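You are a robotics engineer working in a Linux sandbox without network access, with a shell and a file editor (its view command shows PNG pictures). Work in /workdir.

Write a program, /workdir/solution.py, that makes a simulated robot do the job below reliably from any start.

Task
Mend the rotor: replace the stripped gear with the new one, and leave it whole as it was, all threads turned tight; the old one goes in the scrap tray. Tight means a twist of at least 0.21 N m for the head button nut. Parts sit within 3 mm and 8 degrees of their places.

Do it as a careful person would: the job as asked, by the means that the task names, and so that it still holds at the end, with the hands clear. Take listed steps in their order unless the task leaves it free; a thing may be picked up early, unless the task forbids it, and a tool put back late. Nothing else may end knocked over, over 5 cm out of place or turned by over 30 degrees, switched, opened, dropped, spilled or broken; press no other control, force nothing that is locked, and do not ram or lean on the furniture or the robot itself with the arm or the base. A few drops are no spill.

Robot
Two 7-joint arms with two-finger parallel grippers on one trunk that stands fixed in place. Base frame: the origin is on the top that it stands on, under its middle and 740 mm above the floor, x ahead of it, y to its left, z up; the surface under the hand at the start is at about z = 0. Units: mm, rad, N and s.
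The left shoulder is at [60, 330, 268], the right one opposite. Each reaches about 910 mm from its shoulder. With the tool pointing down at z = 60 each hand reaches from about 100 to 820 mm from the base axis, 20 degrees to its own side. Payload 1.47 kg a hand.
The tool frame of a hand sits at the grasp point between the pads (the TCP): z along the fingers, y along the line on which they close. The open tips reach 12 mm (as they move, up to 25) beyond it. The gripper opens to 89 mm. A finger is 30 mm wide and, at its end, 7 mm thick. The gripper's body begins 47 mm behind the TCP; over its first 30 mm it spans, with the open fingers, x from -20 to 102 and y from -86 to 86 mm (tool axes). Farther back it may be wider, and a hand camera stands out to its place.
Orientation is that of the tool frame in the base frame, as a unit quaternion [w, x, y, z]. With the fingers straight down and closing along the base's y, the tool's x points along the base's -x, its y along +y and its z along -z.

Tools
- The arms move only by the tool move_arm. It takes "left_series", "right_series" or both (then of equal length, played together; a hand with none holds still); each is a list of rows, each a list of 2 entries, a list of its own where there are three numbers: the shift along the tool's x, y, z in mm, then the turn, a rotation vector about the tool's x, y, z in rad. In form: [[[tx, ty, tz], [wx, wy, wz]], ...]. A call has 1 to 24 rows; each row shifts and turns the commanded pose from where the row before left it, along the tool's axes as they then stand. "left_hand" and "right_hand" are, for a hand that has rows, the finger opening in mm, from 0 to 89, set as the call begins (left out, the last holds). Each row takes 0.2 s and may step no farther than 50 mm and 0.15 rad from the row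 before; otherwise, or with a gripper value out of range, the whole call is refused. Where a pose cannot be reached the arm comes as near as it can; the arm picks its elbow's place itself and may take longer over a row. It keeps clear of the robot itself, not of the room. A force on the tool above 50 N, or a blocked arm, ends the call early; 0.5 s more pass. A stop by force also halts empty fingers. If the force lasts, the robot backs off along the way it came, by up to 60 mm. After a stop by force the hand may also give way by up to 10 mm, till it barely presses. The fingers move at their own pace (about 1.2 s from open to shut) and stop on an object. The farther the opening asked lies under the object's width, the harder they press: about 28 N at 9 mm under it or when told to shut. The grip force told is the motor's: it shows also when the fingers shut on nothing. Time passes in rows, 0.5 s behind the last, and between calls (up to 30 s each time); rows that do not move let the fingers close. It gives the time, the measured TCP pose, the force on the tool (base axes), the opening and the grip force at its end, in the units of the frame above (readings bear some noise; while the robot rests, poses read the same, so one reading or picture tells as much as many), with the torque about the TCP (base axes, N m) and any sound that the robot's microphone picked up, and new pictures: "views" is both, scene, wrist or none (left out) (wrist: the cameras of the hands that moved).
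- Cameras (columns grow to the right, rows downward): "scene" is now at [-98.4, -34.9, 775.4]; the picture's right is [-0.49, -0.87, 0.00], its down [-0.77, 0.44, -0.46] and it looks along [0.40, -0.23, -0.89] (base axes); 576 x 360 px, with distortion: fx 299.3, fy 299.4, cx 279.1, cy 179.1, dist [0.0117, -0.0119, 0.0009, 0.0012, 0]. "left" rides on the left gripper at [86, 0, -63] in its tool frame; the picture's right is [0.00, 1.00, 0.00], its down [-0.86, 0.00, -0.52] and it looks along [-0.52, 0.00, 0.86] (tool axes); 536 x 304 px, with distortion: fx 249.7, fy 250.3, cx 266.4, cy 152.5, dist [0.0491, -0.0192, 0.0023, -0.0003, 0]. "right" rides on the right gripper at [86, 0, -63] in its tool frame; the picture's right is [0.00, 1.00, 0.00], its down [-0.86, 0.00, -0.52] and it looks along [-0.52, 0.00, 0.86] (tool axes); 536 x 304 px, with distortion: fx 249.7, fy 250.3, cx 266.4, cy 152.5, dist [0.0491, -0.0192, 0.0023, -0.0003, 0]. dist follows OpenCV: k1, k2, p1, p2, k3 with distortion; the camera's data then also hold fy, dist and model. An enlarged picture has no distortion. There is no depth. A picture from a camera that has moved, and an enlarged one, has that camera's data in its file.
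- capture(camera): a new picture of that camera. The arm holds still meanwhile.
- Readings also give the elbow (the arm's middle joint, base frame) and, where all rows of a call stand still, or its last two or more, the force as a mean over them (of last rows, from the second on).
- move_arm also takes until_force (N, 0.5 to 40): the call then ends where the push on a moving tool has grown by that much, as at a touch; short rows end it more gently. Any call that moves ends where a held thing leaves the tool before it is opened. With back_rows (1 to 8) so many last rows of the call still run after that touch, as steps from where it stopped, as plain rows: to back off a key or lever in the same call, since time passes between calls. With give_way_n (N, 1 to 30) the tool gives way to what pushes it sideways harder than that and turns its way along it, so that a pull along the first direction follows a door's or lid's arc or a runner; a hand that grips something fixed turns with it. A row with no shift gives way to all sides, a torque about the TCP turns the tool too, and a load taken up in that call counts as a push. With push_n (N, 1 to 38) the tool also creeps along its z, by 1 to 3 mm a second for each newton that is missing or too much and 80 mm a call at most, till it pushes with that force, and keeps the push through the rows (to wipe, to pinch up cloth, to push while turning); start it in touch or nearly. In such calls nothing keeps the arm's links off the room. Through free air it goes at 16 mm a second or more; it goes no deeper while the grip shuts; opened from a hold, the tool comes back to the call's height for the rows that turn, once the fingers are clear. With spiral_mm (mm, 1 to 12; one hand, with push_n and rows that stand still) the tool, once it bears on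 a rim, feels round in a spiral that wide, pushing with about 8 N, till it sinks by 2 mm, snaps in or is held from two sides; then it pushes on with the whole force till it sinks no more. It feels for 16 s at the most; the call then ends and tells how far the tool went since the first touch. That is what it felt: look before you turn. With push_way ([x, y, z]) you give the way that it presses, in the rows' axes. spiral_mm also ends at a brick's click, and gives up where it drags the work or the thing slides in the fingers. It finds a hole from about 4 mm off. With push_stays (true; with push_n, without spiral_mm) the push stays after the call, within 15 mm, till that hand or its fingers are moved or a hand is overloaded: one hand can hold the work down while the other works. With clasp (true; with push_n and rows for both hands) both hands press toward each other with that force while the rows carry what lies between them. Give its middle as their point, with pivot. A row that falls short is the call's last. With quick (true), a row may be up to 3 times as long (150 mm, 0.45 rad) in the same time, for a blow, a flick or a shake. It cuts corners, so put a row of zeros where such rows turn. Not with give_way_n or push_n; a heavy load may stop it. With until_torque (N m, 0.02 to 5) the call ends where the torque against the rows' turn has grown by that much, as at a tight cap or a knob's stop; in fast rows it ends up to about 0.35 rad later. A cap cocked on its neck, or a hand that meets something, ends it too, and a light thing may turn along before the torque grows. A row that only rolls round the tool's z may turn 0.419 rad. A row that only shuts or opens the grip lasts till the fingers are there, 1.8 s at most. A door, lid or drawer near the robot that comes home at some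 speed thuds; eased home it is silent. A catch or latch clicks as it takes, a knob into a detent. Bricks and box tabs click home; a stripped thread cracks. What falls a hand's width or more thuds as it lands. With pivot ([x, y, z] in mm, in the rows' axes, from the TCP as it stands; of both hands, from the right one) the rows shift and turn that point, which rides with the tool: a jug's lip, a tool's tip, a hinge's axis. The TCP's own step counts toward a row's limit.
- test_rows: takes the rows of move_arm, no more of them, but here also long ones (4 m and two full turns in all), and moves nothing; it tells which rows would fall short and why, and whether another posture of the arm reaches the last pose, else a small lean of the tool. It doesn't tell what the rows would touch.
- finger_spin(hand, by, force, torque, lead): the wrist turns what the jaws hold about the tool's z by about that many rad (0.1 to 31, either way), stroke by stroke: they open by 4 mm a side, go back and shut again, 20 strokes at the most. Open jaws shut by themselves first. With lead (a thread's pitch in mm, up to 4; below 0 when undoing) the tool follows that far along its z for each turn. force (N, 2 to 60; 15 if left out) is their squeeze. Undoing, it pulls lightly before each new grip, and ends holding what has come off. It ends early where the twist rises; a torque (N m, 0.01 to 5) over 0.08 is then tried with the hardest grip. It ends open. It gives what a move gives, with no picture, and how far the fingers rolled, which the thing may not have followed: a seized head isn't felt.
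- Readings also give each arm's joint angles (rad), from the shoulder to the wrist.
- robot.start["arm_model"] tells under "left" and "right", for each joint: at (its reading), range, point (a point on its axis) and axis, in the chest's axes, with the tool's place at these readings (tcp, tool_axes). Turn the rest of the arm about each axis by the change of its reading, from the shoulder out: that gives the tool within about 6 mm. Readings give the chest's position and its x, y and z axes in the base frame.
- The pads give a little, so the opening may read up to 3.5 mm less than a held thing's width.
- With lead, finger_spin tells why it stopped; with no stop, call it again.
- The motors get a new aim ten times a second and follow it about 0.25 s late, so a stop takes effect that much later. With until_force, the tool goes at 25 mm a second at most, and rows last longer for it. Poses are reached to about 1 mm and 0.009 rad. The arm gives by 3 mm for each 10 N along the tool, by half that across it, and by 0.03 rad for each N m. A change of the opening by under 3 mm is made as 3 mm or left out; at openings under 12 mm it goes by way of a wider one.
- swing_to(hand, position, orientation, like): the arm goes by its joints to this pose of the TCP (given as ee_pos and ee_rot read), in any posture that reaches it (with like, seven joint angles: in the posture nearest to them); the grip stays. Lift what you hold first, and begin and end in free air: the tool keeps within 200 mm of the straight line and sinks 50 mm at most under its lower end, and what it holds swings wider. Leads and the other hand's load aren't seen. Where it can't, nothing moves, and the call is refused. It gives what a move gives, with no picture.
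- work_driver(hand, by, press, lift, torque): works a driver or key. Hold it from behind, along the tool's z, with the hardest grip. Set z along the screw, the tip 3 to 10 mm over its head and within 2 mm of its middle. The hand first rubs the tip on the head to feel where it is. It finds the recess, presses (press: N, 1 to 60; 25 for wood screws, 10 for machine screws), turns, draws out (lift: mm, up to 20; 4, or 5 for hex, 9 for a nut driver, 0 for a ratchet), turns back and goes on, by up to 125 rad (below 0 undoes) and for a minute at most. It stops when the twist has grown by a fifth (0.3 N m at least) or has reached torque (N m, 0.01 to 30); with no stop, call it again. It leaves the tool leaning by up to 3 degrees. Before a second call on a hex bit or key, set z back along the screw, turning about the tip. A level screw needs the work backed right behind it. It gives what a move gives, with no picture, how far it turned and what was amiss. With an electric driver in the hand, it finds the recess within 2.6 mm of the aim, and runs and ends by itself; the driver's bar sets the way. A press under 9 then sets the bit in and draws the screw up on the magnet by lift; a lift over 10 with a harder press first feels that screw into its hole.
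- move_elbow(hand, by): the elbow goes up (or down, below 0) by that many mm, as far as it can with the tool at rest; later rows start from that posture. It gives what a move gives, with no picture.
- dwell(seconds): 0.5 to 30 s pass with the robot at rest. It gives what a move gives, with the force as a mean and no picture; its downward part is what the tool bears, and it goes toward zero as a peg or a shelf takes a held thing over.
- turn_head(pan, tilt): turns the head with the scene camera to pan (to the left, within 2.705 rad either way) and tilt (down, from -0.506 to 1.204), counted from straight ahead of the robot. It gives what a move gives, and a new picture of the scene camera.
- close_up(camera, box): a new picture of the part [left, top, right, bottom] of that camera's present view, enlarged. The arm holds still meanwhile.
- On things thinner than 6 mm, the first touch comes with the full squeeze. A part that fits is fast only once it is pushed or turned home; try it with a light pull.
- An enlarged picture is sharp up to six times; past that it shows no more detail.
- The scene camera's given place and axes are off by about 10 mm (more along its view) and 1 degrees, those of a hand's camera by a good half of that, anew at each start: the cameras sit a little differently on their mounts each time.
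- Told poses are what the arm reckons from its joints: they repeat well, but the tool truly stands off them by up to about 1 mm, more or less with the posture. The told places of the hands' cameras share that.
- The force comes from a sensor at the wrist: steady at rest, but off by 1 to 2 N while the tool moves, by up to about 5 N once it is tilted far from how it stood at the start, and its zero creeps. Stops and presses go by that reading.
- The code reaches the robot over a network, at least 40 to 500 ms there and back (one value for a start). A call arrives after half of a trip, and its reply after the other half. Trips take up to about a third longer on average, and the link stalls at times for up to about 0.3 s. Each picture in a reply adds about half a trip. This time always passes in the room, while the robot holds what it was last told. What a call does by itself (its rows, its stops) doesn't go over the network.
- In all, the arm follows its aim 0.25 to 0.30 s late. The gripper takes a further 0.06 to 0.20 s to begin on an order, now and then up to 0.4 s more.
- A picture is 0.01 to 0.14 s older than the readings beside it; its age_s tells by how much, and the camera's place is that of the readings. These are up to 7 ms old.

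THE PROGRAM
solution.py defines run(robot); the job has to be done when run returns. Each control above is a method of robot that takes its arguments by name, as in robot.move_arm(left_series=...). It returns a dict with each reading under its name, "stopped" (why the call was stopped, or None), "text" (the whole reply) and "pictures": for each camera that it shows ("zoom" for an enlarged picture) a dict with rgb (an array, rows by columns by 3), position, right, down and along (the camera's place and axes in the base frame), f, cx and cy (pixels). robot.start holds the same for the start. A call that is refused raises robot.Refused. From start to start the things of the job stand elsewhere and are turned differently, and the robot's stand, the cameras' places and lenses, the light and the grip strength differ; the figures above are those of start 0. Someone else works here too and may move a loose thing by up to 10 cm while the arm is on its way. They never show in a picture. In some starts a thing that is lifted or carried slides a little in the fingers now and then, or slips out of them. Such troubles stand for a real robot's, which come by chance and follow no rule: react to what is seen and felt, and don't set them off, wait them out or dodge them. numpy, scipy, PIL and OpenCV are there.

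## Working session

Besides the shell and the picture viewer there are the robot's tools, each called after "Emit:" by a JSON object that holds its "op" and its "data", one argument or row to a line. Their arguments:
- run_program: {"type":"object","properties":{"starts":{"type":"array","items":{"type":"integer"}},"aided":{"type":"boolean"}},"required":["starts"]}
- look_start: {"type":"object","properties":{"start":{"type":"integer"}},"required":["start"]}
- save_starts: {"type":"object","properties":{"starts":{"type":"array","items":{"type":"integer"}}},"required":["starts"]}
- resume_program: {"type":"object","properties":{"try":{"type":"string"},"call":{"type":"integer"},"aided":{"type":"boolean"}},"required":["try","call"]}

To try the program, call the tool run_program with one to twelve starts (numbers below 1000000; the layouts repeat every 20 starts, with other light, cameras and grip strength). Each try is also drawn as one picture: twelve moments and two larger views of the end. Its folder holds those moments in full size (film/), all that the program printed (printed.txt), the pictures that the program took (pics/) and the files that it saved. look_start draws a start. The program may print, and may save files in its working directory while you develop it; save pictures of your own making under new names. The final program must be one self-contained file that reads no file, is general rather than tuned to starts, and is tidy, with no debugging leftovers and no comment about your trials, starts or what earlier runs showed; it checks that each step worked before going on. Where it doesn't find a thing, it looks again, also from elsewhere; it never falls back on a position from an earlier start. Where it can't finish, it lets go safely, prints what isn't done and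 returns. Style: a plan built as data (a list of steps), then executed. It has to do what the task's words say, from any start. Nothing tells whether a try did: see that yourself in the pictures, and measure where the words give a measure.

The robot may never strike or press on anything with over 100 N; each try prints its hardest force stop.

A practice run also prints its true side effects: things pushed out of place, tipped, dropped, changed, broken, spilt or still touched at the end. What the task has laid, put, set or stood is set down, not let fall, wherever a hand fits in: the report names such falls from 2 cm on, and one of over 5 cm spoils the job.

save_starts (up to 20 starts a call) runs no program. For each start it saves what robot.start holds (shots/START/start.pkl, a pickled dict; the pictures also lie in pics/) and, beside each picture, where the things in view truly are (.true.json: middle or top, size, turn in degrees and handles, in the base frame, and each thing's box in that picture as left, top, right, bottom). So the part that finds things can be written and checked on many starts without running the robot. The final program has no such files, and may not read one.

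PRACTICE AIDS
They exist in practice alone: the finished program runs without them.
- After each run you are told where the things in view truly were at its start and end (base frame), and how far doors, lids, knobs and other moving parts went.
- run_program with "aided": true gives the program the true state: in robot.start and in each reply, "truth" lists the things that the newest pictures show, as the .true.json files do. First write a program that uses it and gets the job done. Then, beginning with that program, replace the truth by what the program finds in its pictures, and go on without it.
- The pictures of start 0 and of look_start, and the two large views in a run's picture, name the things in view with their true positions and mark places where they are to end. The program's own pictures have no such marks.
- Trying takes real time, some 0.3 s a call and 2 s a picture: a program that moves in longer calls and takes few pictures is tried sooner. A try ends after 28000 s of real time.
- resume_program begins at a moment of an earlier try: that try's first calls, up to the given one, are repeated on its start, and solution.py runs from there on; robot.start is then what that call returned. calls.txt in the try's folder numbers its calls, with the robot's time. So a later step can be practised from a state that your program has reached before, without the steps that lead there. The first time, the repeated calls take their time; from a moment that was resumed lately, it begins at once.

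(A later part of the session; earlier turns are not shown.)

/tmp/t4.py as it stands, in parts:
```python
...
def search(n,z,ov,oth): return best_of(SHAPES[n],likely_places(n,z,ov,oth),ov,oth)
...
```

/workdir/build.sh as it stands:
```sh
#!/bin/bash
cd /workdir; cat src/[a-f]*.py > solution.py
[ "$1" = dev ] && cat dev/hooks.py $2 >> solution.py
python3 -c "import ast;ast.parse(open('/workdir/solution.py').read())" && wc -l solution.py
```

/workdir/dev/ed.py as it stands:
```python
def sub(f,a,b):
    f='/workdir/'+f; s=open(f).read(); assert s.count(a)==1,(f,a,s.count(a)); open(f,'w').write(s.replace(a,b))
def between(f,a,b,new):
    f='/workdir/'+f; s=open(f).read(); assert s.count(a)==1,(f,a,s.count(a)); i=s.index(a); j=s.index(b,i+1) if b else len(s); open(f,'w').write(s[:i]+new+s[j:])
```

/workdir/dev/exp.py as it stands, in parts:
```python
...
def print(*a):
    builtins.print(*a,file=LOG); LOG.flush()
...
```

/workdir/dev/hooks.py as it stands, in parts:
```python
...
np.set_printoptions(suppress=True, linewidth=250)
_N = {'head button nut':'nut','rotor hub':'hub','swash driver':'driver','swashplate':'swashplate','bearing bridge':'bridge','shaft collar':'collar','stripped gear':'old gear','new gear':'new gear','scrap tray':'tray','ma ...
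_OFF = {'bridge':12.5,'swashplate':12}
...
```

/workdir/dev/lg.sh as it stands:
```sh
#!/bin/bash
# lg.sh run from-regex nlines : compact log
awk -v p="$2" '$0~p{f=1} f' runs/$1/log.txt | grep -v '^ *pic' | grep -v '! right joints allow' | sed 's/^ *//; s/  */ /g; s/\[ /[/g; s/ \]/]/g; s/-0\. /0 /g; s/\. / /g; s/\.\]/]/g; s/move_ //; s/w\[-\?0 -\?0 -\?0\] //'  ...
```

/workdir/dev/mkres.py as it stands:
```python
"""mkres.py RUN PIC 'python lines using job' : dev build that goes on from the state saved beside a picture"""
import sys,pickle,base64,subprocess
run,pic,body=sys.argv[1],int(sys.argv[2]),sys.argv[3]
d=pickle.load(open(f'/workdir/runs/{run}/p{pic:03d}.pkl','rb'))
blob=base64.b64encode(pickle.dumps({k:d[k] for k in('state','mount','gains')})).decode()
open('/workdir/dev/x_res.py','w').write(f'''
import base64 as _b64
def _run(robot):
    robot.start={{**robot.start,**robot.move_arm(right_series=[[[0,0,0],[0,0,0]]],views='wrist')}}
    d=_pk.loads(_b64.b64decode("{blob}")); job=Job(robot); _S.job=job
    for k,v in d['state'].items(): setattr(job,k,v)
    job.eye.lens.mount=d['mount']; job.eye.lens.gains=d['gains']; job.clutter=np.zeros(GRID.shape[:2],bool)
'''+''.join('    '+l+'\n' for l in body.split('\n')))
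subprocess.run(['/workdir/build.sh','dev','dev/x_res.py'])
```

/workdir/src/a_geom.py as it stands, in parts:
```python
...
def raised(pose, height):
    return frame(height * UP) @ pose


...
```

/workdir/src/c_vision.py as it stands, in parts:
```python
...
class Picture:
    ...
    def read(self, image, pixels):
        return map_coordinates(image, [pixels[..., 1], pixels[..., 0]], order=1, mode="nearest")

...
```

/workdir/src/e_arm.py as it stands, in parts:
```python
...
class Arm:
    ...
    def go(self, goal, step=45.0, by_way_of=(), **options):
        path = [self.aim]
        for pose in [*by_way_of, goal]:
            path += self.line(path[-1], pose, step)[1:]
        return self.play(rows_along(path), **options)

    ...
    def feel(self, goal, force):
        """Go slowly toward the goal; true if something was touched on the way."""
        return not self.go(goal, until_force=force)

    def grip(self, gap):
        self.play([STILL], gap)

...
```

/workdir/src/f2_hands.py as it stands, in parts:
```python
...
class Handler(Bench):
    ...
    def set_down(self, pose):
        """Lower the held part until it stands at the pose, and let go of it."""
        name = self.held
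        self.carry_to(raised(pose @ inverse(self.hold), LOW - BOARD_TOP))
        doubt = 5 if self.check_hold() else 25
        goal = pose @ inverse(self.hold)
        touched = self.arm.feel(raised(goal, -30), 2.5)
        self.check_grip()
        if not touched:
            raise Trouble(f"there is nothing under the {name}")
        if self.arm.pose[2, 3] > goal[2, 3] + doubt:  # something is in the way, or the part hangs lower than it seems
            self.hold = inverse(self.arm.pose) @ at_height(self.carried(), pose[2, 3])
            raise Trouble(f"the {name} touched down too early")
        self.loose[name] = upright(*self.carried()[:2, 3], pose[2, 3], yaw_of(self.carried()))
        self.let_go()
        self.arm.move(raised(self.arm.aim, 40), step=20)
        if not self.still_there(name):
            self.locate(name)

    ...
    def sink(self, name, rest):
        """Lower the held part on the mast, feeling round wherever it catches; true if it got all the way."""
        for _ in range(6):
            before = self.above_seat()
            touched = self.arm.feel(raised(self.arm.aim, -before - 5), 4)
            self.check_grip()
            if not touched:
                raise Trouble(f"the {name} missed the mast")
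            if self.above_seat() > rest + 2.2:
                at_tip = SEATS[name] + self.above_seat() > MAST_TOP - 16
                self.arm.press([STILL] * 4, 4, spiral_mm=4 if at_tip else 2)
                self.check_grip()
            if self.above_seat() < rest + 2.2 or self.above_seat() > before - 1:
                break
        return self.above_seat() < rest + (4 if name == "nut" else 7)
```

```bash
cd /workdir && dev/lg.sh 038_start22 "> tighten" 140 170 | grep -o "^#[0-9]*\|Mz[-0-9.]*\|gap[0-9./]*\|^[<>].*" | tr '\n' ' ' | cut -c1-2500; echo; dev/lg.sh 038_start17 "> set_aside bridge" 60 170 | grep -A12 "> check_hold" | head -16;  dev/lg.sh 038_start64 "> set_aside swashplate" 60 170 | grep -B4 -A12 "> check_hold" | head -20
```

```text
> tighten nut > over_mast nut [0 0 29.4 -177.6 180] #574 Mz-0.01 gap44.1/0.0 > rotor_in_place #575 < rotor_in_place True  > reach_down nut [269.9 -166.4 184.3 95.2 180] #576 Mz-0.02 gap44.1/0.0 #577 Mz0.0 gap31.6/26.5 #578 Mz0.23 gap31.6/26.0 #579 Mz0.14 gap31.6/26.2 #580 Mz0.18 gap31.6/25.9 #581 Mz0.25 gap31.6/26.5 #582 Mz0.26 gap31.6/26.3 #583 Mz0.24 gap31.6/26.1 #584 Mz0.29 gap31.6/26.3 #585 Mz0.23 gap31.9/26.9 #586 Mz0.25 gap31.9/27.0 #587 Mz0.27 gap31.9/27.5 #588 Mz0.16 gap31.9/27.5 #589 Mz0.18 gap31.9/27.3 #590 Mz0.12 gap31.9/26.5 #591 Mz0.07 gap31.6/26.4 #592 Mz0.08 gap31.6/26.0 #593 Mz0.12 gap31.6/25.7 #594 Mz0.04 gap31.3/25.7 #595 Mz0.16 gap31.3/25.3 #596 Mz0.24 gap30.7/24.9 #597 Mz0.29 gap31.3/24.7 #598 Mz0.28 gap31.3/25.5 #599 Mz0.29 gap31.6/25.9 #600 Mz0.26 gap31.6/26.2 #601 Mz0.25 gap31.6/26.8 #602 Mz0.27 gap31.6/27.0 #603 Mz0.31 gap31.9/26.8 #604 Mz0.27 gap31.9/27.1 #605 Mz0.11 gap31.9/27.3 #606 Mz0.2 gap31.9/27.1 #607 Mz0.05 gap31.9/26.6 #608 Mz0.1 gap31.6/26.8 #609 Mz0.1 gap31.6/26.2 #610 Mz0.07 gap31.6/26.0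 #611 Mz-0.03 gap31.3/25.2 #612 Mz0.1 gap31.3/25.3 #613 Mz0.2 gap30.7/25.0 #614 Mz0.2 gap31.3/24.9 #615 Mz0.28 gap31.3/25.8 #616 Mz0.23 gap31.6/26.1 #617 Mz0.35 gap31.6/26.5 > let_go #618 Mz-0.02 gap43.5/0.1 #619 Mz-0.02 gap43.5/0.0 > inspect #620 Mz-0.04 gap43.5/0.1 #621 #622 Mz0.02 gap43.5/0.1 #623 > scrapped old gear > locate tray #624 Mz0.02 gap43.5/0.0 #625 #626 Mz0.01 gap43.5/0.1 #627 > spot tray [1 9 17 25 33 41 49] ([319.86 -399.67 9],70) < spot [319.7 -399.7 9.5 0.1 0]  > settled tray [319.7 -399.7 9.5 0.1 0] < settled [319.7 -399.7 9 0.1 0]  < locate [319.7 -399.7 9 0.1 0] err [-0.3 0.3 0] 0.1 > locate old gear #628 Mz0.01 gap43.5/0.0 #629 Mz0.0 gap43.5/0.1 #630 #631 Mz0.01 gap43.5/0.0 #632 Mz0.0 gap43.5/0.0 #633 > spot old gear [1 9 17 25 33 41 49] ([319.19 -399.19 13],70) < spot [319.7 -399.5 15.7 -135.2 0]  > settled old gear [319.7 -399.5 15.7 -135.2 0] < settled [319.4 -399.2 13 -135.2 0]  < locate [319.4 -399.2 13 -135.2 0] err [0.4 -0.2 0] -0.0 < scrapped True  > withdraw #634 Mz0.01 gap88.7/0.1 

> check_hold
#139 t269.3 close_up 
fit 6s/1p agree 0.71 d[0.3 -0.4 -0.2] w[0 -1 0] -> [359.6 -195.9 52 -105.2 0.9]
< check_hold True held bridge [360 -195.7 52.3 -105.2 0.1] err [0.1 0.1 -0.7] -0.2
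#140 t271.9 n2 d[0.2 0.2 73] {'until_force': 2.5} p[368.8,-162.7,41.6] F[-0.2,0.0,-1.2] Mz-0.02 gap29.9/27.9 q[0.7,0.0,-0.2,2.7,0.0,0.5,-0.8] STOP stopped in row 2 (right
~ bridge [358.9 -196.8 11 -105] tilt 2
DRIFT bridge [-1.1 -0.6 3.5] tilt 2 yaw 0
RAISED Trouble('the bridge touched down too early')
RAISED Trouble('the bridge touched down too early')
> recover bridge
#141 t273.4 n4 d[0 0 0] p[368.9,-162.6,41.8] F[-0.4,0.0,-1.3] Mz-0.02 gap29.9/28.1 q[0.7,0.0,-0.2,2.7,0.0,0.5,-0.8] 
#142 t276.0 n10 d[-0.1 -0.6 -198.4] p[368.6,-162.6,239.4] F[-0.2,-0.1,-1.7] Mz-0.01 gap29.9/27.8 q[0.6,-0.4,-0.1,2.4,-0.1,1.1,-0.8] 
~ bridge [358.9 -196.8 209 -105] tilt 2
#122 t243.6 n20 d[39.3 -252.6 122] w[0 0 -0.07] p[316.1,116.6,83.8] F[0.1,0.1,-0.8] Mz0.0 gap44.2/27.9 q[0.9,0.3,0.2,2.0,-0.1,0.8,1.1] 
~ swashplate [317 117 53 -90] tilt 0
#123 t244.4 n1 d[0.5 0 -0] p[316.2,116.2,83.7] F[0.1,0.2,-0.8] Mz0.0 gap44.2/27.3 q[0.9,0.3,0.2,2.0,-0.1,0.8,1.1] 
< carry_to held swashplate [316.9 116.5 52.1 -89.4 0.3] err [-0.1 0.5 -0.9] 0.6
> check_hold
#124 t244.4 close_up 
fit 6s/1p agree 0.91 d[0.6 -0.2 1] -> [316.7 115.8 53 -89.4 0.3]
< check_hold True held swashplate [316.9 116.5 52.1 -89.4 0.3] err [-0.1 0.5 -0.9] 0.6
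#125 t247.1 n2 d[0.4 -0.4 73] {'until_force': 2.5} p[316.4,115.7,48.7] F[0.2,0.1,-0.1] Mz0.0 gap44.2/28.0 q[0.9,0.4,0.1,2.1,-0.1,0.7,1.1] STOP stopped in row 2 (right han
~ swashplate [317 116 18 -90] tilt 0; nut [339 83 9 -56] tilt 2
RAISED Trouble('the swashplate touched down too early')
RAISED Trouble('the swashplate touched down too early')
> recover swashplate
#126 t248.6 n4 d[0 0 0] p[316.5,116.0,48.8] F[0.3,0.6,-0.5] Mz0.0 gap44.2/28.0 q[0.9,0.4,0.1,2.1,-0.1,0.7,1.1] 
~ nut [339 82 9 -56] tilt 0
DRIFT swashplate [0.8 0.3 -8.9] tilt -0 yaw -1
#127 t251.2 n10 d[0.8 0.8 -191.3] p[318.0,114.8,239.9] F[0.3,0.4,-0.6] Mz0.0 gap44.2/28.4 q[0.9,0.1,0.2,1.8,-0.0,1.2,1.1] 
```

```bash
cd /workdir && python3 - <<'EOF'
import sys; sys.path.insert(0,'/workdir/dev')
from ed import *
sub('dev/hooks.py',"'mast stand':'stand'}","'mast stand':'stand','tail drive gear':'tail'}")
EOF
./build.sh dev; dev/lg.sh 038_start64 "> set_aside nut" 200 170 | grep "~ .*nut\|^> set_aside\|free_spot \[" | cut -c1-150 | head -20; for s in 16 17 22 64; do dev/lg.sh 038_start$s "> slide_on new gear" 60 175 | awk '/> let_go/{exit}1' | grep -v "close_up\|^fit\|rotor_in" | sed 's/ q\[.*STOP/ STOP/; s/ q\[.*//' | tail -12; echo; done
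```

```text
1748 solution.py
> set_aside nut
< free_spot [378 164 9 -120 0] held nut [269 -134.3 165.9 -22 0.2] err [0 -0.3 -0.1] 0.0
~ nut [377 165 53 -57] tilt 1
~ nut [378 164 9 -58] tilt 0
> set_aside hub
< free_spot [372 68 9 -120.2 0] held hub [269.9 -135.3 175.5 -93.6 0] err [-0.1 -0.3 -0.5] -0.6
> set_aside driver
< free_spot [330 188 9 165.2 0] held driver [269.1 -133.9 176.1 -93.4 0] err [0.1 0.1 0.1] 0.6
> set_aside swashplate
~ nut [339 83 9 -56] tilt 0
< free_spot [318 116 9 -89.7 0] held swashplate [268.7 -135.1 174.8 -93.6 0] err [-0.3 0.1 -0.2] 0.4
~ swashplate [317 116 18 -90] tilt 0; nut [339 83 9 -56] tilt 2
~ nut [339 82 9 -56] tilt 0
> set_aside swashplate
~ new gear [264 -180 42 -2] tilt 1
DRIFT new gear [-0.2 0.1 0.4] tilt 1 yaw -6
< sink True held new gear [264.3 -180.1 42.2 -115.6 0] err [0.3 -0.1 0.2] 6.4
< slide_on held new gear [264.3 -180.1 42.2 -115.6 0] err [0.3 -0.1 0.2] 6.4
> check_hold
< check_hold True held new gear [264.3 -180.1 42.2 -122 0] err [0.3 -0.1 0.2] 0.0
#246 t509.0 n1 d[-1.1 -0.7 -1.6] w[-0.06 0 -0.09] {'until_force': 8} p[269.9,-182.2,83.5] F[0.9,-0.3,-0.6] Mz0.0 gap26.1/25.8
~ new gear [264 -180 45 4] tilt 0
> sink new gear 0
#247 t510.2 n1 d[3.2 0 5.1] {'until_force': 4} p[269.7,-182.0,81.5] F[0.2,-0.5,0.4] Mz0.01 gap26.1/25.6 STOP stopped in row 1 (right hand): the
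~ new gear [264 -180 42 4] tilt 0
< sink True held new gear [264.3 -180.1 42.1 -115.9 0.1] err [0.3 -0.1 0.1] 0.1

~ new gear [247 -185 43 -173] tilt 1
DRIFT new gear [-1 -0.2 0] tilt 1 yaw -6
< sink True held new gear [247.7 -185.4 42.5 -106.6 0.2] err [0.7 -0.4 -0.5] 6.4
< slide_on held new gear [247.7 -185.4 42.5 -106.6 0.2] err [0.7 -0.4 -0.5] 6.4
> check_hold
< check_hold True held new gear [247.7 -185.4 42.5 -112.6 0.2] err [0.7 -0.4 -0.5] 0.4
#221 t423.8 n1 d[-1.3 -0.3 -1.5] w[-0.05 0 -0.08] {'until_force': 8} p[252.9,-186.7,83.2] F[0.3,0.1,-0.9] Mz0.0 gap25.8/24.9
~ new gear [247 -186 45 -167] tilt 1
> sink new gear 0
#222 t424.9 n1 d[4 0 6.4] {'until_force': 4} p[253.1,-186.5,80.5] F[0.0,0.1,0.0] Mz0.02 gap25.8/25.6 STOP stopped in row 1 (right hand): the f
~ new gear [247 -185 42 -167] tilt 0
< sink True held new gear [247.8 -185.5 41.9 -107.1 0.1] err [0.8 -0.5 -0.1] -0.1

~ new gear [269 -166 43 -153] tilt 0
DRIFT new gear [-1.3 -0.4 -0.1] tilt -0 yaw -6
< sink True held new gear [270.1 -166.3 42.2 -86.7 0.2] err [1.1 -0.3 -0.8] 6.3
< slide_on held new gear [270.1 -166.3 42.2 -86.7 0.2] err [1.1 -0.3 -0.8] 6.3
> check_hold
< check_hold True held new gear [270.1 -166.3 42.2 -93.7 0.2] err [1.1 -0.3 -0.8] -0.7
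#218 t433.4 n1 d[-1.4 -0.6 -1.5] w[-0.06 0 -0.1] {'until_force': 8} p[275.3,-165.6,84.8] F[-0.9,0.7,-0.9] Mz0.06 gap26.1/25.5
~ new gear [269 -166 45 -147] tilt 1
> sink new gear 0
#219 t434.6 n1 d[3.7 0 5.8] {'until_force': 4} p[275.4,-165.7,82.1] F[-0.8,0.2,0.8] Mz0.06 gap26.1/25.7 STOP stopped in row 1 (right hand): the
~ new gear [270 -166 42 -147] tilt 1
< sink True held new gear [270.5 -166.5 42.1 -87.4 0.1] err [0.5 -0.5 0.1] -0.4

~ new gear [269 -135 43 153] tilt 0
DRIFT new gear [-1.2 0.9 -0.3] tilt -0 yaw 6
< sink True held new gear [269.9 -134.2 42.1 -93.2 0.3] err [0.9 0.8 -0.9] -6.2
< slide_on held new gear [269.9 -134.2 42.1 -93.2 0.3] err [0.9 0.8 -0.9] -6.2
> check_hold
< check_hold True held new gear [269.9 -134.2 42.1 -86.6 0.3] err [0.9 0.8 -0.9] 0.4
#221 t431.1 n1 d[-1.5 0.8 -1.4] w[0.06 0 0.1] {'until_force': 8} p[275.2,-135.5,83.2] F[1.6,0.4,-1.3] Mz0.08 gap25.9/26.0
~ new gear [269 -135 45 146] tilt 0
> sink new gear 0
#222 t432.2 n1 d[3.5 0 5.6] {'until_force': 4} p[275.2,-135.4,80.9] F[1.3,-0.4,0.3] Mz0.1 gap25.9/26.0 STOP stopped in row 1 (right hand): the 
~ new gear [270 -135 43 146] tilt 0
< sink True held new gear [270.1 -134.6 41.8 -93.7 0.2] err [0.1 0.4 -1.2] 0.3
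```

```bash
cd /workdir && cat > /tmp/g1.py <<'EOF'
import re,glob,numpy as np
rows=[]
for f in sorted(glob.glob('/workdir/runs/0[23][0-9]_start*/log.txt')):
    L=open(f).read().split('\n'); yaw=None; st=0
    for i,l in enumerate(L):
        m=re.search(r'~ .*?new gear \[([^\]]*)\]',l)
        if m: yaw=float(m.group(1).split()[3])
        if '< best_grasp' in l and 'G27.3' in l and any('pick_up new gear' in x for x in L[max(i-45,0):i]):
            tool=float(re.findall(r'\[([^\]]*)\]',l)[1].split()[3]); y0=yaw; st=1; gaps=[]
        if st and "'right_hand': 16.3" in l: st=2
        if st==2:
            m=re.search(r'gap([0-9.]+)/([0-9.]+)',l)
            if m: gaps.append(float(m.group(1)))
            if '< slide_on' in l and y0 is not None:
                rows.append((round((tool-y0)%180),gaps[0],gaps[-1],l.split()[-1],f.split('/')[-2])); st=0
for r in sorted(rows): print(r)
EOF
python3 /tmp/g1.py; dev/lg.sh 038_start17 "> slide_on new gear" 24 175 | grep -v "close_up\|^fit\|rotor_in" | sed 's/ q\[.*STOP/ STOP/; s/ q\[.*//' | tail -12
```

```text
(27, 26.9, 26.9, '-1.2', '038_start67')
(28, 26.6, 25.9, '-6.7', '021_start11')
(28, 26.6, 26.6, '-0.9', '028_start51')
(30, 26.6, 26.6, '-0.5', '037_start11')
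(30, 26.7, 26.1, '-6.5', '028_start43')
(30, 26.8, 26.0, '-5.2', '033_start15')
(30, 26.8, 26.0, '-5.7', '025_start4')
(30, 26.8, 26.0, '-6.8', '021_start15')
(30, 26.8, 26.8, '-0.6', '033_start55')
(30, 26.9, 25.9, '-6.2', '038_start64')
(30, 27.1, 26.8, '-1.2', '038_start63')
(89, 27.9, 27.9, '0.4', '028_start46')
(89, 27.9, 27.9, '1.2', '033_start46')
(89, 28.0, 28.0, '0.6', '027_start1')
(89, 28.1, 28.1, '-0.1', '021_start6')
(89, 28.1, 28.1, '-0.4', '038_start6')
(89, 28.1, 28.1, '0.3', '038_start61')
(89, 28.1, 28.1, '0.6', '028_start41')
(91, 28.1, 28.1, '0.5', '038_start60')
(146, 26.8, 26.8, '1.1', '038_start72')
(147, 26.7, 26.7, '1.2', '028_start52')
(148, 26.9, 26.0, '5.7', '021_start9')
(150, 26.7, 26.0, '6.6', '028_start57')
(150, 26.7, 26.1, '6.3', '038_start22')
(150, 26.7, 26.1, '6.7', '028_start54')
(150, 26.8, 25.6, '6.8', '038_start5')
(150, 26.8, 26.0, '6.7', '021_start5')
(150, 26.8, 26.0, '6.7', '028_start56')
(150, 26.8, 26.8, '-0.6', '028_start44')
(150, 26.8, 26.8, '1.1', '021_start14')
(150, 26.9, 25.5, '7.3', '021_start17')
(150, 26.9, 25.8, '5.7', '028_start49')
(150, 26.9, 25.8, '6.6', '033_start49')
(150, 26.9, 25.9, '5.8', '028_start45')
(150, 26.9, 26.0, '-1.6', '038_start9')
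(150, 26.9, 26.1, '6.4', '038_start16')
(150, 26.9, 26.1, '6.6', '021_start16')
(151, 26.9, 25.8, '6.4', '038_start17')
(152, 26.8, 26.0, '7.8', '027_start13')
~ new gear [248 -186 202 -167] tilt 0
#214 t414.4 n1 d[0 0 0.2] p[253.8,-187.0,240.5] F[0.4,0.3,-1.1] Mz0.02 gap26.9/28.0
< carry_to held new gear [248.5 -185.5 201.9 -106.6 0.2] err [0.5 -0.5 -0.1] 0.4
< over_mast held new gear [248.5 -185.5 201.9 -106.6 0.2] err [0.5 -0.5 -0.1] 0.4
> check_hold
< check_hold True held new gear [248.5 -185.5 201.9 -106.6 0.2] err [0.5 -0.5 -0.1] 0.4
#217 t415.6 n1 d[13.9 0 22.5] p[253.9,-187.0,213.6] F[0.1,0.6,-0.9] Mz0.04 gap26.9/27.2
~ new gear [248 -185 175 -167] tilt 0
#218 t416.5 n1 d[-0.3 0 -0] p[253.8,-187.0,213.9] F[0.2,0.6,-0.9] Mz0.04 gap26.9/27.4
> sink new gear 0.0
#219 t422.8 n4 d[73 0 117.3] {'until_force': 4} p[253.0,-186.9,81.1] F[0.1,0.3,-1.1] Mz0.02 gap25.8/25.5 STOP stopped in row 4 (right hand): t
~ new gear [247 -185 43 -173] tilt 1
```

```bash
cd /workdir && cat > /tmp/e6.py <<'EOF'
import sys; sys.path.insert(0,'/workdir/dev')
from ed import *
E='src/e_arm.py'; H='src/f2_hands.py'
sub(E,'''    def grip(self, gap):
''','''    def land(self, goal, beyond, force):
        """Go down, softly past the pose at which a touch is expected and by beyond at most; true if it came."""
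        softly = [raised(goal, height) for height in range(4, -5, -1) if goal[2, 3] + height < self.aim[2, 3]]
        return not self.go(raised(goal, -beyond), by_way_of=softly, until_force=force)

    def grip(self, gap):
''')
sub(H,"touched = self.arm.feel(raised(goal, -30), 2.5)","touched = self.arm.land(goal, 30, 2.5)")
sub(H,"touched = self.arm.feel(raised(self.arm.aim, -before - 5), 4)","touched = self.arm.land(raised(self.arm.aim, rest - before), rest + 5, 4)")
EOF
python3 /tmp/e6.py; for s in 17 16 22; do grep -A8 "> check_hold" runs/038_start$s/log.txt | grep -B3 -m1 "9s/1p" | grep "close_up\|pic"; done
```

```text
   #216 t414.4 close_up 
      pic 42
   #241 t498.6 close_up 
      pic 49
   #214 t424.0 close_up 
      pic 39
```

```bash
cd /workdir && python3 dev/mkres.py 038_start17 42 "job.grasp=GRASPS['new gear'][0]
job.take_properly=lambda name: None
print(job.attempt('mount','new gear'))
print(_S.raw['new gear']['yaw'],_S.raw['tail']['yaw'])"
```

```text
1764 solution.py
```

Emit:
{"op": "resume_program", "data": {
  "try": "038_start17",
  "call": 216,
  "aided": true
}}

```text
start 17: the program ran to its end; ended at 432 s after 13 calls; force stops 0; side effects: none; picture: runs/039_start17/film.png
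truly, at the start (base frame, mm): mast stand middle [247.0, -186.0, 88.0], turned -108.0 degrees; tail drive gear middle [247.0, -186.0, 39.0], turned -107.0 degrees; new gear middle [173.0, 76.0, 20.0], turned -121.0 degrees; bearing bridge middle [259.0, -189.0, 96.0], turned -107.0 degrees; swashplate middle [259.0, -189.0, 105.0], turned -107.0 degrees; swash driver middle [247.0, -186.0, 124.0], turned -107.0 degrees; rotor hub middle [247.0, -186.0, 145.0], turned -107.0 degrees; head button nut middle [247.0, -186.0, 163.0], turned -108.0 degrees; stripped gear middle [247.0, -186.0, 54.0], turned -107.0 degrees; scrap top [311.0, -389.0, 13.0], turned -89.0 degrees; rotor leaflet middle [548.0, -217.0, 133.0], turned -91.0 degrees; grey kit board middle [276.0, -129.0, 11.0], turned -89.0 degrees; scrap tray middle [311.0, -389.0, 22.0], turned -89.0 degrees
truly, at the end (base frame, mm): mast stand middle [247.0, -186.0, 88.0], turned -107.0 degrees; tail drive gear middle [247.0, -185.0, 39.0], turned -112.0 degrees; new gear middle [247.0, -185.0, 54.0], turned -167.0 degrees; bearing bridge middle [257.0, -46.0, 26.0], turned -180.0 degrees; swashplate middle [378.0, -59.0, 21.0], turned -31.0 degrees; swash driver middle [330.0, 38.0, 16.0], turned -165.0 degrees; rotor hub middle [384.0, 62.0, 19.0], turned -90.0 degrees; head button nut middle [373.0, 171.0, 17.0], turned -69.0 degrees; stripped gear middle [311.0, -388.0, 24.0], turned -134.0 degrees; scrap top [311.0, -389.0, 13.0], turned -89.0 degrees; grey kit board middle [276.0, -129.0, 11.0], turned -89.0 degrees; scrap tray middle [311.0, -389.0, 22.0], turned -89.0 degrees; rotor leaflet middle [548.0, -217.0, 133.0], turned -91.0 degrees
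True
-167.0 -112.0
t 431.8 calls 13 pics 4
```

```bash
cd /workdir && dev/lg.sh 039_start17 "> sink" 24 190 | grep -v "close_up\|^fit\|rotor_in" | sed 's/ q\[.*STOP/ STOP/; s/ q\[.*//' ; grep -m3 "tail" runs/039_start17/log.txt | cut -c1-400
```

```text
> sink new gear 0.0
#6 t425.5 n12 d[73 0 117.3] {'until_force': 4} p[252.7,-187.1,81.5] F[-0.4,-0.4,0.5] Mz0.01 gap25.8/24.6 STOP stopped in row 9 (right hand): the force on the
~ tail [247 -185 35 -112] tilt 1; new gear [248 -185 42 -175] tilt 1
DRIFT new gear [0.6 -0.6 0.7] tilt 1 yaw -8
< sink True held new gear [247.7 -185.5 42.9 -107.1 0.2] err [-0.3 -0.5 0.9] 7.9
< slide_on held new gear [247.7 -185.5 42.9 -107.1 0.2] err [-0.3 -0.5 0.9] 7.9
> check_hold
< check_hold True held new gear [247.7 -185.5 42.9 -114.2 0.2] err [-0.3 -0.5 0.9] 0.8
#8 t426.5 n1 d[-1.1 -0.7 -1.6] w[-0.07 0 -0.11] {'until_force': 8} p[252.9,-186.1,83.3] F[-0.6,-1.6,-1.2] Mz0.01 gap25.8/24.9
~ new gear [247 -185 44 -167] tilt 1
> sink new gear 0
#9 t428.1 n8 d[4 0 6.4] {'until_force': 4} p[252.8,-186.2,81.6] F[-0.2,-0.2,-0.2] Mz-0.01 gap25.8/25.3 STOP stopped in row 5 (right hand): the force on the t
~ new gear [247 -185 42 -167] tilt 1
< sink True held new gear [247.6 -185.3 43 -106.9 0.2] err [0.6 -0.3 1] 0.1
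> let_go
#10 t429.4 n1 d[0 0 0] {'right_hand': 39.3} p[252.9,-186.2,81.5] F[0.2,0.2,-0.4] Mz0.0 gap39.1/0.1
#11 t430.4 n2 d[-10.5 0 -17] p[252.7,-186.2,101.9] F[0.1,0.2,-0.6] Mz0.01 gap39.1/0.1
#12 t431.8 n4 d[-72.7 -0.2 -117.7] p[253.4,-186.4,239.6] F[0.2,0.3,-0.4] Mz0.01 gap39.1/0.0
> sits_right new gear
< sits_right True 
      ~ stand [ 247. -186.    9. -107.] tilt 0; tail [ 247. -186.   35. -107.] tilt 0; new gear [ 248. -185.  202. -167.] tilt 0; bridge [ 257.   -33.5    9.  -180. ] tilt 0; swashplate [371.8 -69.3   9.  -31. ] tilt 0; driver [ 330.   38.    9. -165.] tilt 0; hub [384.  62.   9. -90.] tilt 0; nut [373. 171.   9. -69.] tilt 0; old gear [ 311. -388.   13. -134.] tilt 0; tray [ 311. -389.    9.  -89
         ~ tail [ 247. -185.   35. -112.] tilt 1; new gear [ 248. -185.   42. -175.] tilt 1
```

```bash
cd /workdir && ./build.sh dev dev/x_tip.py
```

```text
1777 solution.py
```

Emit:
{"op": "run_program", "data": {
  "starts": [61,63,67,12],
  "aided": true
}}

```text
start 61: the program ran to its end; ended at 2198 s after 1372 calls; force stops 0; side effects: none; picture: runs/040_start61/film.png
truly, at the start (base frame, mm): mast stand middle [301.0, -149.0, 88.0], turned -146.0 degrees; tail drive gear middle [301.0, -149.0, 39.0], turned -146.0 degrees; new gear middle [131.0, 58.0, 18.0], turned 106.0 degrees; bearing bridge middle [308.0, -159.0, 96.0], turned -146.0 degrees; swashplate middle [308.0, -159.0, 105.0], turned -146.0 degrees; swash driver middle [301.0, -149.0, 124.0], turned -146.0 degrees; rotor hub middle [301.0, -149.0, 145.0], turned -146.0 degrees; head button nut middle [301.0, -149.0, 163.0], turned -146.0 degrees; stripped gear middle [301.0, -149.0, 54.0], turned -146.0 degrees; scrap top [314.0, -401.0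, 13.0], turned -90.0 degrees; scrap tray middle [314.0, -401.0, 22.0], turned -90.0 degrees; rotor leaflet middle [548.0, -120.0, 133.0], turned -92.0 degrees; grey kit board middle [286.0, -141.0, 11.0], turned -90.0 degrees
truly, at the end (base frame, mm): mast stand middle [302.0, -149.0, 88.0], turned -146.0 degrees; tail drive gear middle [301.0, -149.0, 39.0], turned -146.0 degrees; new gear middle [302.0, -149.0, 54.0], turned -145.0 degrees; bearing bridge middle [309.0, -159.0, 96.0], turned -146.0 degrees; swashplate middle [309.0, -159.0, 105.0], turned -146.0 degrees; swash driver middle [301.0, -149.0, 124.0], turned 34.0 degrees; rotor hub middle [302.0, -148.0, 145.0], turned -146.0 degrees; head button nut middle [302.0, -149.0, 163.0], turned 15.0 degrees; stripped gear middle [313.0, -400.0, 24.0], turned 44.0 degrees; scrap top [314.0, -401.0, 13.0], turned -90.0 degrees; scrap tray middle [314.0, -401.0, 22.0], turned -90.0 degrees; grey kit board middle [286.0, -141.0, 11.0], turned -90.0 degrees; rotor leaflet middle [548.0, -120.0, 133.0], turned -92.0 degrees
driver 1: driver on its side 90
driver 2: driver on its back 180
driver end: driver 0
swashplate 1: swashplate on its back 179
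swashplate end: swashplate 0
collar 1: collar on its side 90
collar 2: collar 0
collar end: collar 0
nut 1: nut on its side 90
nut 2: nut on its back 180
tumble nut the nut does not come to stand upright
The nut is tight at 0.35 N m.
The rotor is mended.
t 2198.2 calls 1372 pics 303

start 63: the program ran to its end; ended at 2140 s after 1286 calls; force stops 0; side effects: none; picture: runs/040_start63/film.png
truly, at the start (base frame, mm): mast stand middle [268.0, -181.0, 88.0], turned -75.0 degrees; tail drive gear middle [268.0, -181.0, 39.0], turned -75.0 degrees; new gear middle [154.0, 25.0, 20.0], turned 33.0 degrees; bearing bridge middle [280.0, -177.0, 96.0], turned -75.0 degrees; swashplate middle [279.0, -178.0, 105.0], turned -75.0 degrees; swash driver middle [268.0, -181.0, 124.0], turned -75.0 degrees; rotor hub middle [268.0, -181.0, 145.0], turned -75.0 degrees; head button nut middle [268.0, -181.0, 163.0], turned -75.0 degrees; stripped gear middle [268.0, -181.0, 54.0], turned -75.0 degrees; scrap top [320.0, -400.0, 13.0], turned -90.0 degrees; scrap tray middle [320.0, -400.0, 22.0], turned -90.0 degrees; rotor leaflet middle [555.0, -123.0, 133.0], turned -91.0 degrees; grey kit board middle [290.0, -140.0, 11.0], turned -90.0 degrees
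truly, at the end (base frame, mm): mast stand middle [268.0, -181.0, 88.0], turned -75.0 degrees; tail drive gear middle [268.0, -181.0, 39.0], turned -72.0 degrees; new gear middle [268.0, -181.0, 54.0], turned -13.0 degrees; bearing bridge middle [279.0, -178.0, 96.0], turned -75.0 degrees; swashplate middle [279.0, -178.0, 105.0], turned -74.0 degrees; swash driver middle [268.0, -182.0, 124.0], turned -74.0 degrees; rotor hub middle [267.0, -181.0, 145.0], turned -74.0 degrees; head button nut middle [268.0, -181.0, 163.0], turned 136.0 degrees; stripped gear middle [317.0, -400.0, 24.0], turned -136.0 degrees; scrap top [319.0, -399.0, 13.0], turned -90.0 degrees; scrap tray middle [319.0, -399.0, 22.0], turned -90.0 degrees; rotor leaflet middle [555.0, -123.0, 133.0], turned -91.0 degrees; grey kit board middle [289.0, -139.0, 11.0], turned -90.0 degrees
driver 1: driver on its side 90
driver 2: driver on its back 180
driver end: driver 0
swashplate 1: swashplate on its side 90
swashplate 2: swashplate on its back 180
tumble swashplate stopped in row 19 (right hand): the held thing left the tool; the commanded pose is now the measured one
collar 1: collar on its side 90
collar 2: collar 0
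collar end: collar 0
nut 1: nut on its side 90
nut 2: nut on its back 180
nut end: nut 0
screw_down nut: the nut did not run down its thread
The nut is tight at 0.30 N m.
The rotor is mended.
t 2139.8 calls 1286 pics 263

start 67: the program ran to its end; ended at 1724 s after 1017 calls; force stops 0; side effects: none; picture: runs/040_start67/film.png
truly, at the start (base frame, mm): mast stand middle [299.0, -160.0, 88.0], turned -128.0 degrees; tail drive gear middle [299.0, -160.0, 39.0], turned -128.0 degrees; new gear middle [139.0, 61.0, 19.0], turned 12.0 degrees; bearing bridge middle [308.0, -168.0, 96.0], turned -128.0 degrees; swashplate middle [308.0, -167.0, 105.0], turned -128.0 degrees; swash driver middle [299.0, -160.0, 124.0], turned -128.0 degrees; rotor hub middle [299.0, -160.0, 145.0], turned -128.0 degrees; head button nut middle [299.0, -160.0, 163.0], turned -128.0 degrees; stripped gear middle [299.0, -160.0, 54.0], turned -128.0 degrees; scrap top [314.0, -419.0, 13.0], turned -90.0 degrees; rotor leaflet middle [540.0, -159.0, 133.0], turned -91.0 degrees; scrap tray middle [314.0, -419.0, 22.0], turned -90.0 degrees; grey kit board middle [284.0, -159.0, 11.0], turned -90.0 degrees
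truly, at the end (base frame, mm): mast stand middle [299.0, -160.0, 88.0], turned -129.0 degrees; tail drive gear middle [299.0, -160.0, 39.0], turned -128.0 degrees; new gear middle [299.0, -159.0, 54.0], turned -68.0 degrees; bearing bridge middle [308.0, -167.0, 96.0], turned -129.0 degrees; swashplate middle [308.0, -167.0, 105.0], turned -130.0 degrees; swash driver middle [299.0, -159.0, 124.0], turned -129.0 degrees; rotor hub middle [299.0, -159.0, 145.0], turned -129.0 degrees; head button nut middle [299.0, -160.0, 163.0], turned 129.0 degrees; stripped gear middle [313.0, -419.0, 24.0], turned -135.0 degrees; scrap top [314.0, -419.0, 13.0], turned -90.0 degrees; scrap tray middle [314.0, -419.0, 22.0], turned -90.0 degrees; rotor leaflet middle [540.0, -159.0, 133.0], turned -91.0 degrees; grey kit board middle [284.0, -158.0, 11.0], turned -90.0 degrees
driver 1: driver on its side 90
driver 2: driver on its back 180
driver end: driver 0
swashplate 1: swashplate on its side 90
swashplate 2: swashplate on its back 180
swashplate end: swashplate 0
collar 1: collar on its side 90
collar 2: collar 0
collar end: collar 0
nut 1: nut on its side 90
nut 2: nut on its back 180
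nut end: nut 0
The nut is tight at 0.32 N m.
The rotor is mended.
t 1723.6 calls 1017 pics 219

start 12: the program ran to its end; ended at 1696 s after 1007 calls; force stops 0; side effects: none; picture: runs/040_start12/film.png
truly, at the start (base frame, mm): mast stand middle [293.0, -144.0, 88.0], turned -91.0 degrees; tail drive gear middle [293.0, -144.0, 39.0], turned -91.0 degrees; new gear middle [142.0, -69.0, 19.0], turned -117.0 degrees; bearing bridge middle [305.0, -144.0, 96.0], turned -91.0 degrees; swashplate middle [305.0, -144.0, 105.0], turned -91.0 degrees; swash driver middle [293.0, -144.0, 124.0], turned -91.0 degrees; rotor hub middle [293.0, -144.0, 145.0], turned -91.0 degrees; head button nut middle [293.0, -144.0, 163.0], turned -91.0 degrees; stripped gear middle [293.0, -144.0, 54.0], turned -91.0 degrees; scrap top [320.0, -400.0, 13.0], turned -90.0 degrees; scrap tray middle [320.0, -400.0, 22.0], turned -90.0 degrees; rotor leaflet middle [549.0, -136.0, 133.0], turned -91.0 degrees; grey kit board middle [290.0, -140.0, 11.0], turned -90.0 degrees
truly, at the end (base frame, mm): mast stand middle [293.0, -144.0, 88.0], turned -91.0 degrees; tail drive gear middle [293.0, -144.0, 39.0], turned -91.0 degrees; new gear middle [293.0, -144.0, 54.0], turned -151.0 degrees; bearing bridge middle [305.0, -144.0, 96.0], turned -90.0 degrees; swashplate middle [305.0, -144.0, 105.0], turned -89.0 degrees; swash driver middle [293.0, -144.0, 124.0], turned 90.0 degrees; rotor hub middle [293.0, -144.0, 145.0], turned -91.0 degrees; head button nut middle [293.0, -144.0, 163.0], turned -164.0 degrees; stripped gear middle [320.0, -400.0, 24.0], turned -135.0 degrees; scrap top [320.0, -400.0, 13.0], turned -90.0 degrees; scrap tray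 middle [320.0, -400.0, 22.0], turned -90.0 degrees; rotor leaflet middle [549.0, -136.0, 133.0], turned -91.0 degrees; grey kit board middle [290.0, -140.0, 11.0], turned -90.0 degrees
driver 1: driver on its side 90
driver 2: driver on its back 180
driver end: driver 0
swashplate 1: swashplate on its side 90
swashplate 2: swashplate on its back 180
tumble swashplate the swashplate on its back is no longer where it was
collar 1: collar on its side 90
collar 2: collar 180
collar end: collar 180
nut 1: nut on its side 90
nut 2: nut on its back 180
nut end: nut 0
The nut is tight at 0.35 N m.
The rotor is mended.
t 1696.0 calls 1007 pics 219
```

```bash
cd /workdir; ls; wc -l src/*.py; cat build.sh; ls tries 2>/dev/null | tail -5
```

```text
build.sh
dev
pics
runs
shots
solution.py
src
src_v1
src_v2
src_v3
src_v4
start0
   95 src/a_geom.py
  125 src/b_shapes.py
  204 src/c_vision.py
  175 src/d_search.py
  213 src/e_arm.py
  237 src/f1_bench.py
  352 src/f2_hands.py
  250 src/f3_job.py
 1651 total
#!/bin/bash
cd /workdir; cat src/[a-f]*.py > solution.py
[ "$1" = dev ] && cat dev/hooks.py $2 >> solution.py
python3 -c "import ast;ast.parse(open('/workdir/solution.py').read())" && wc -l solution.py
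```

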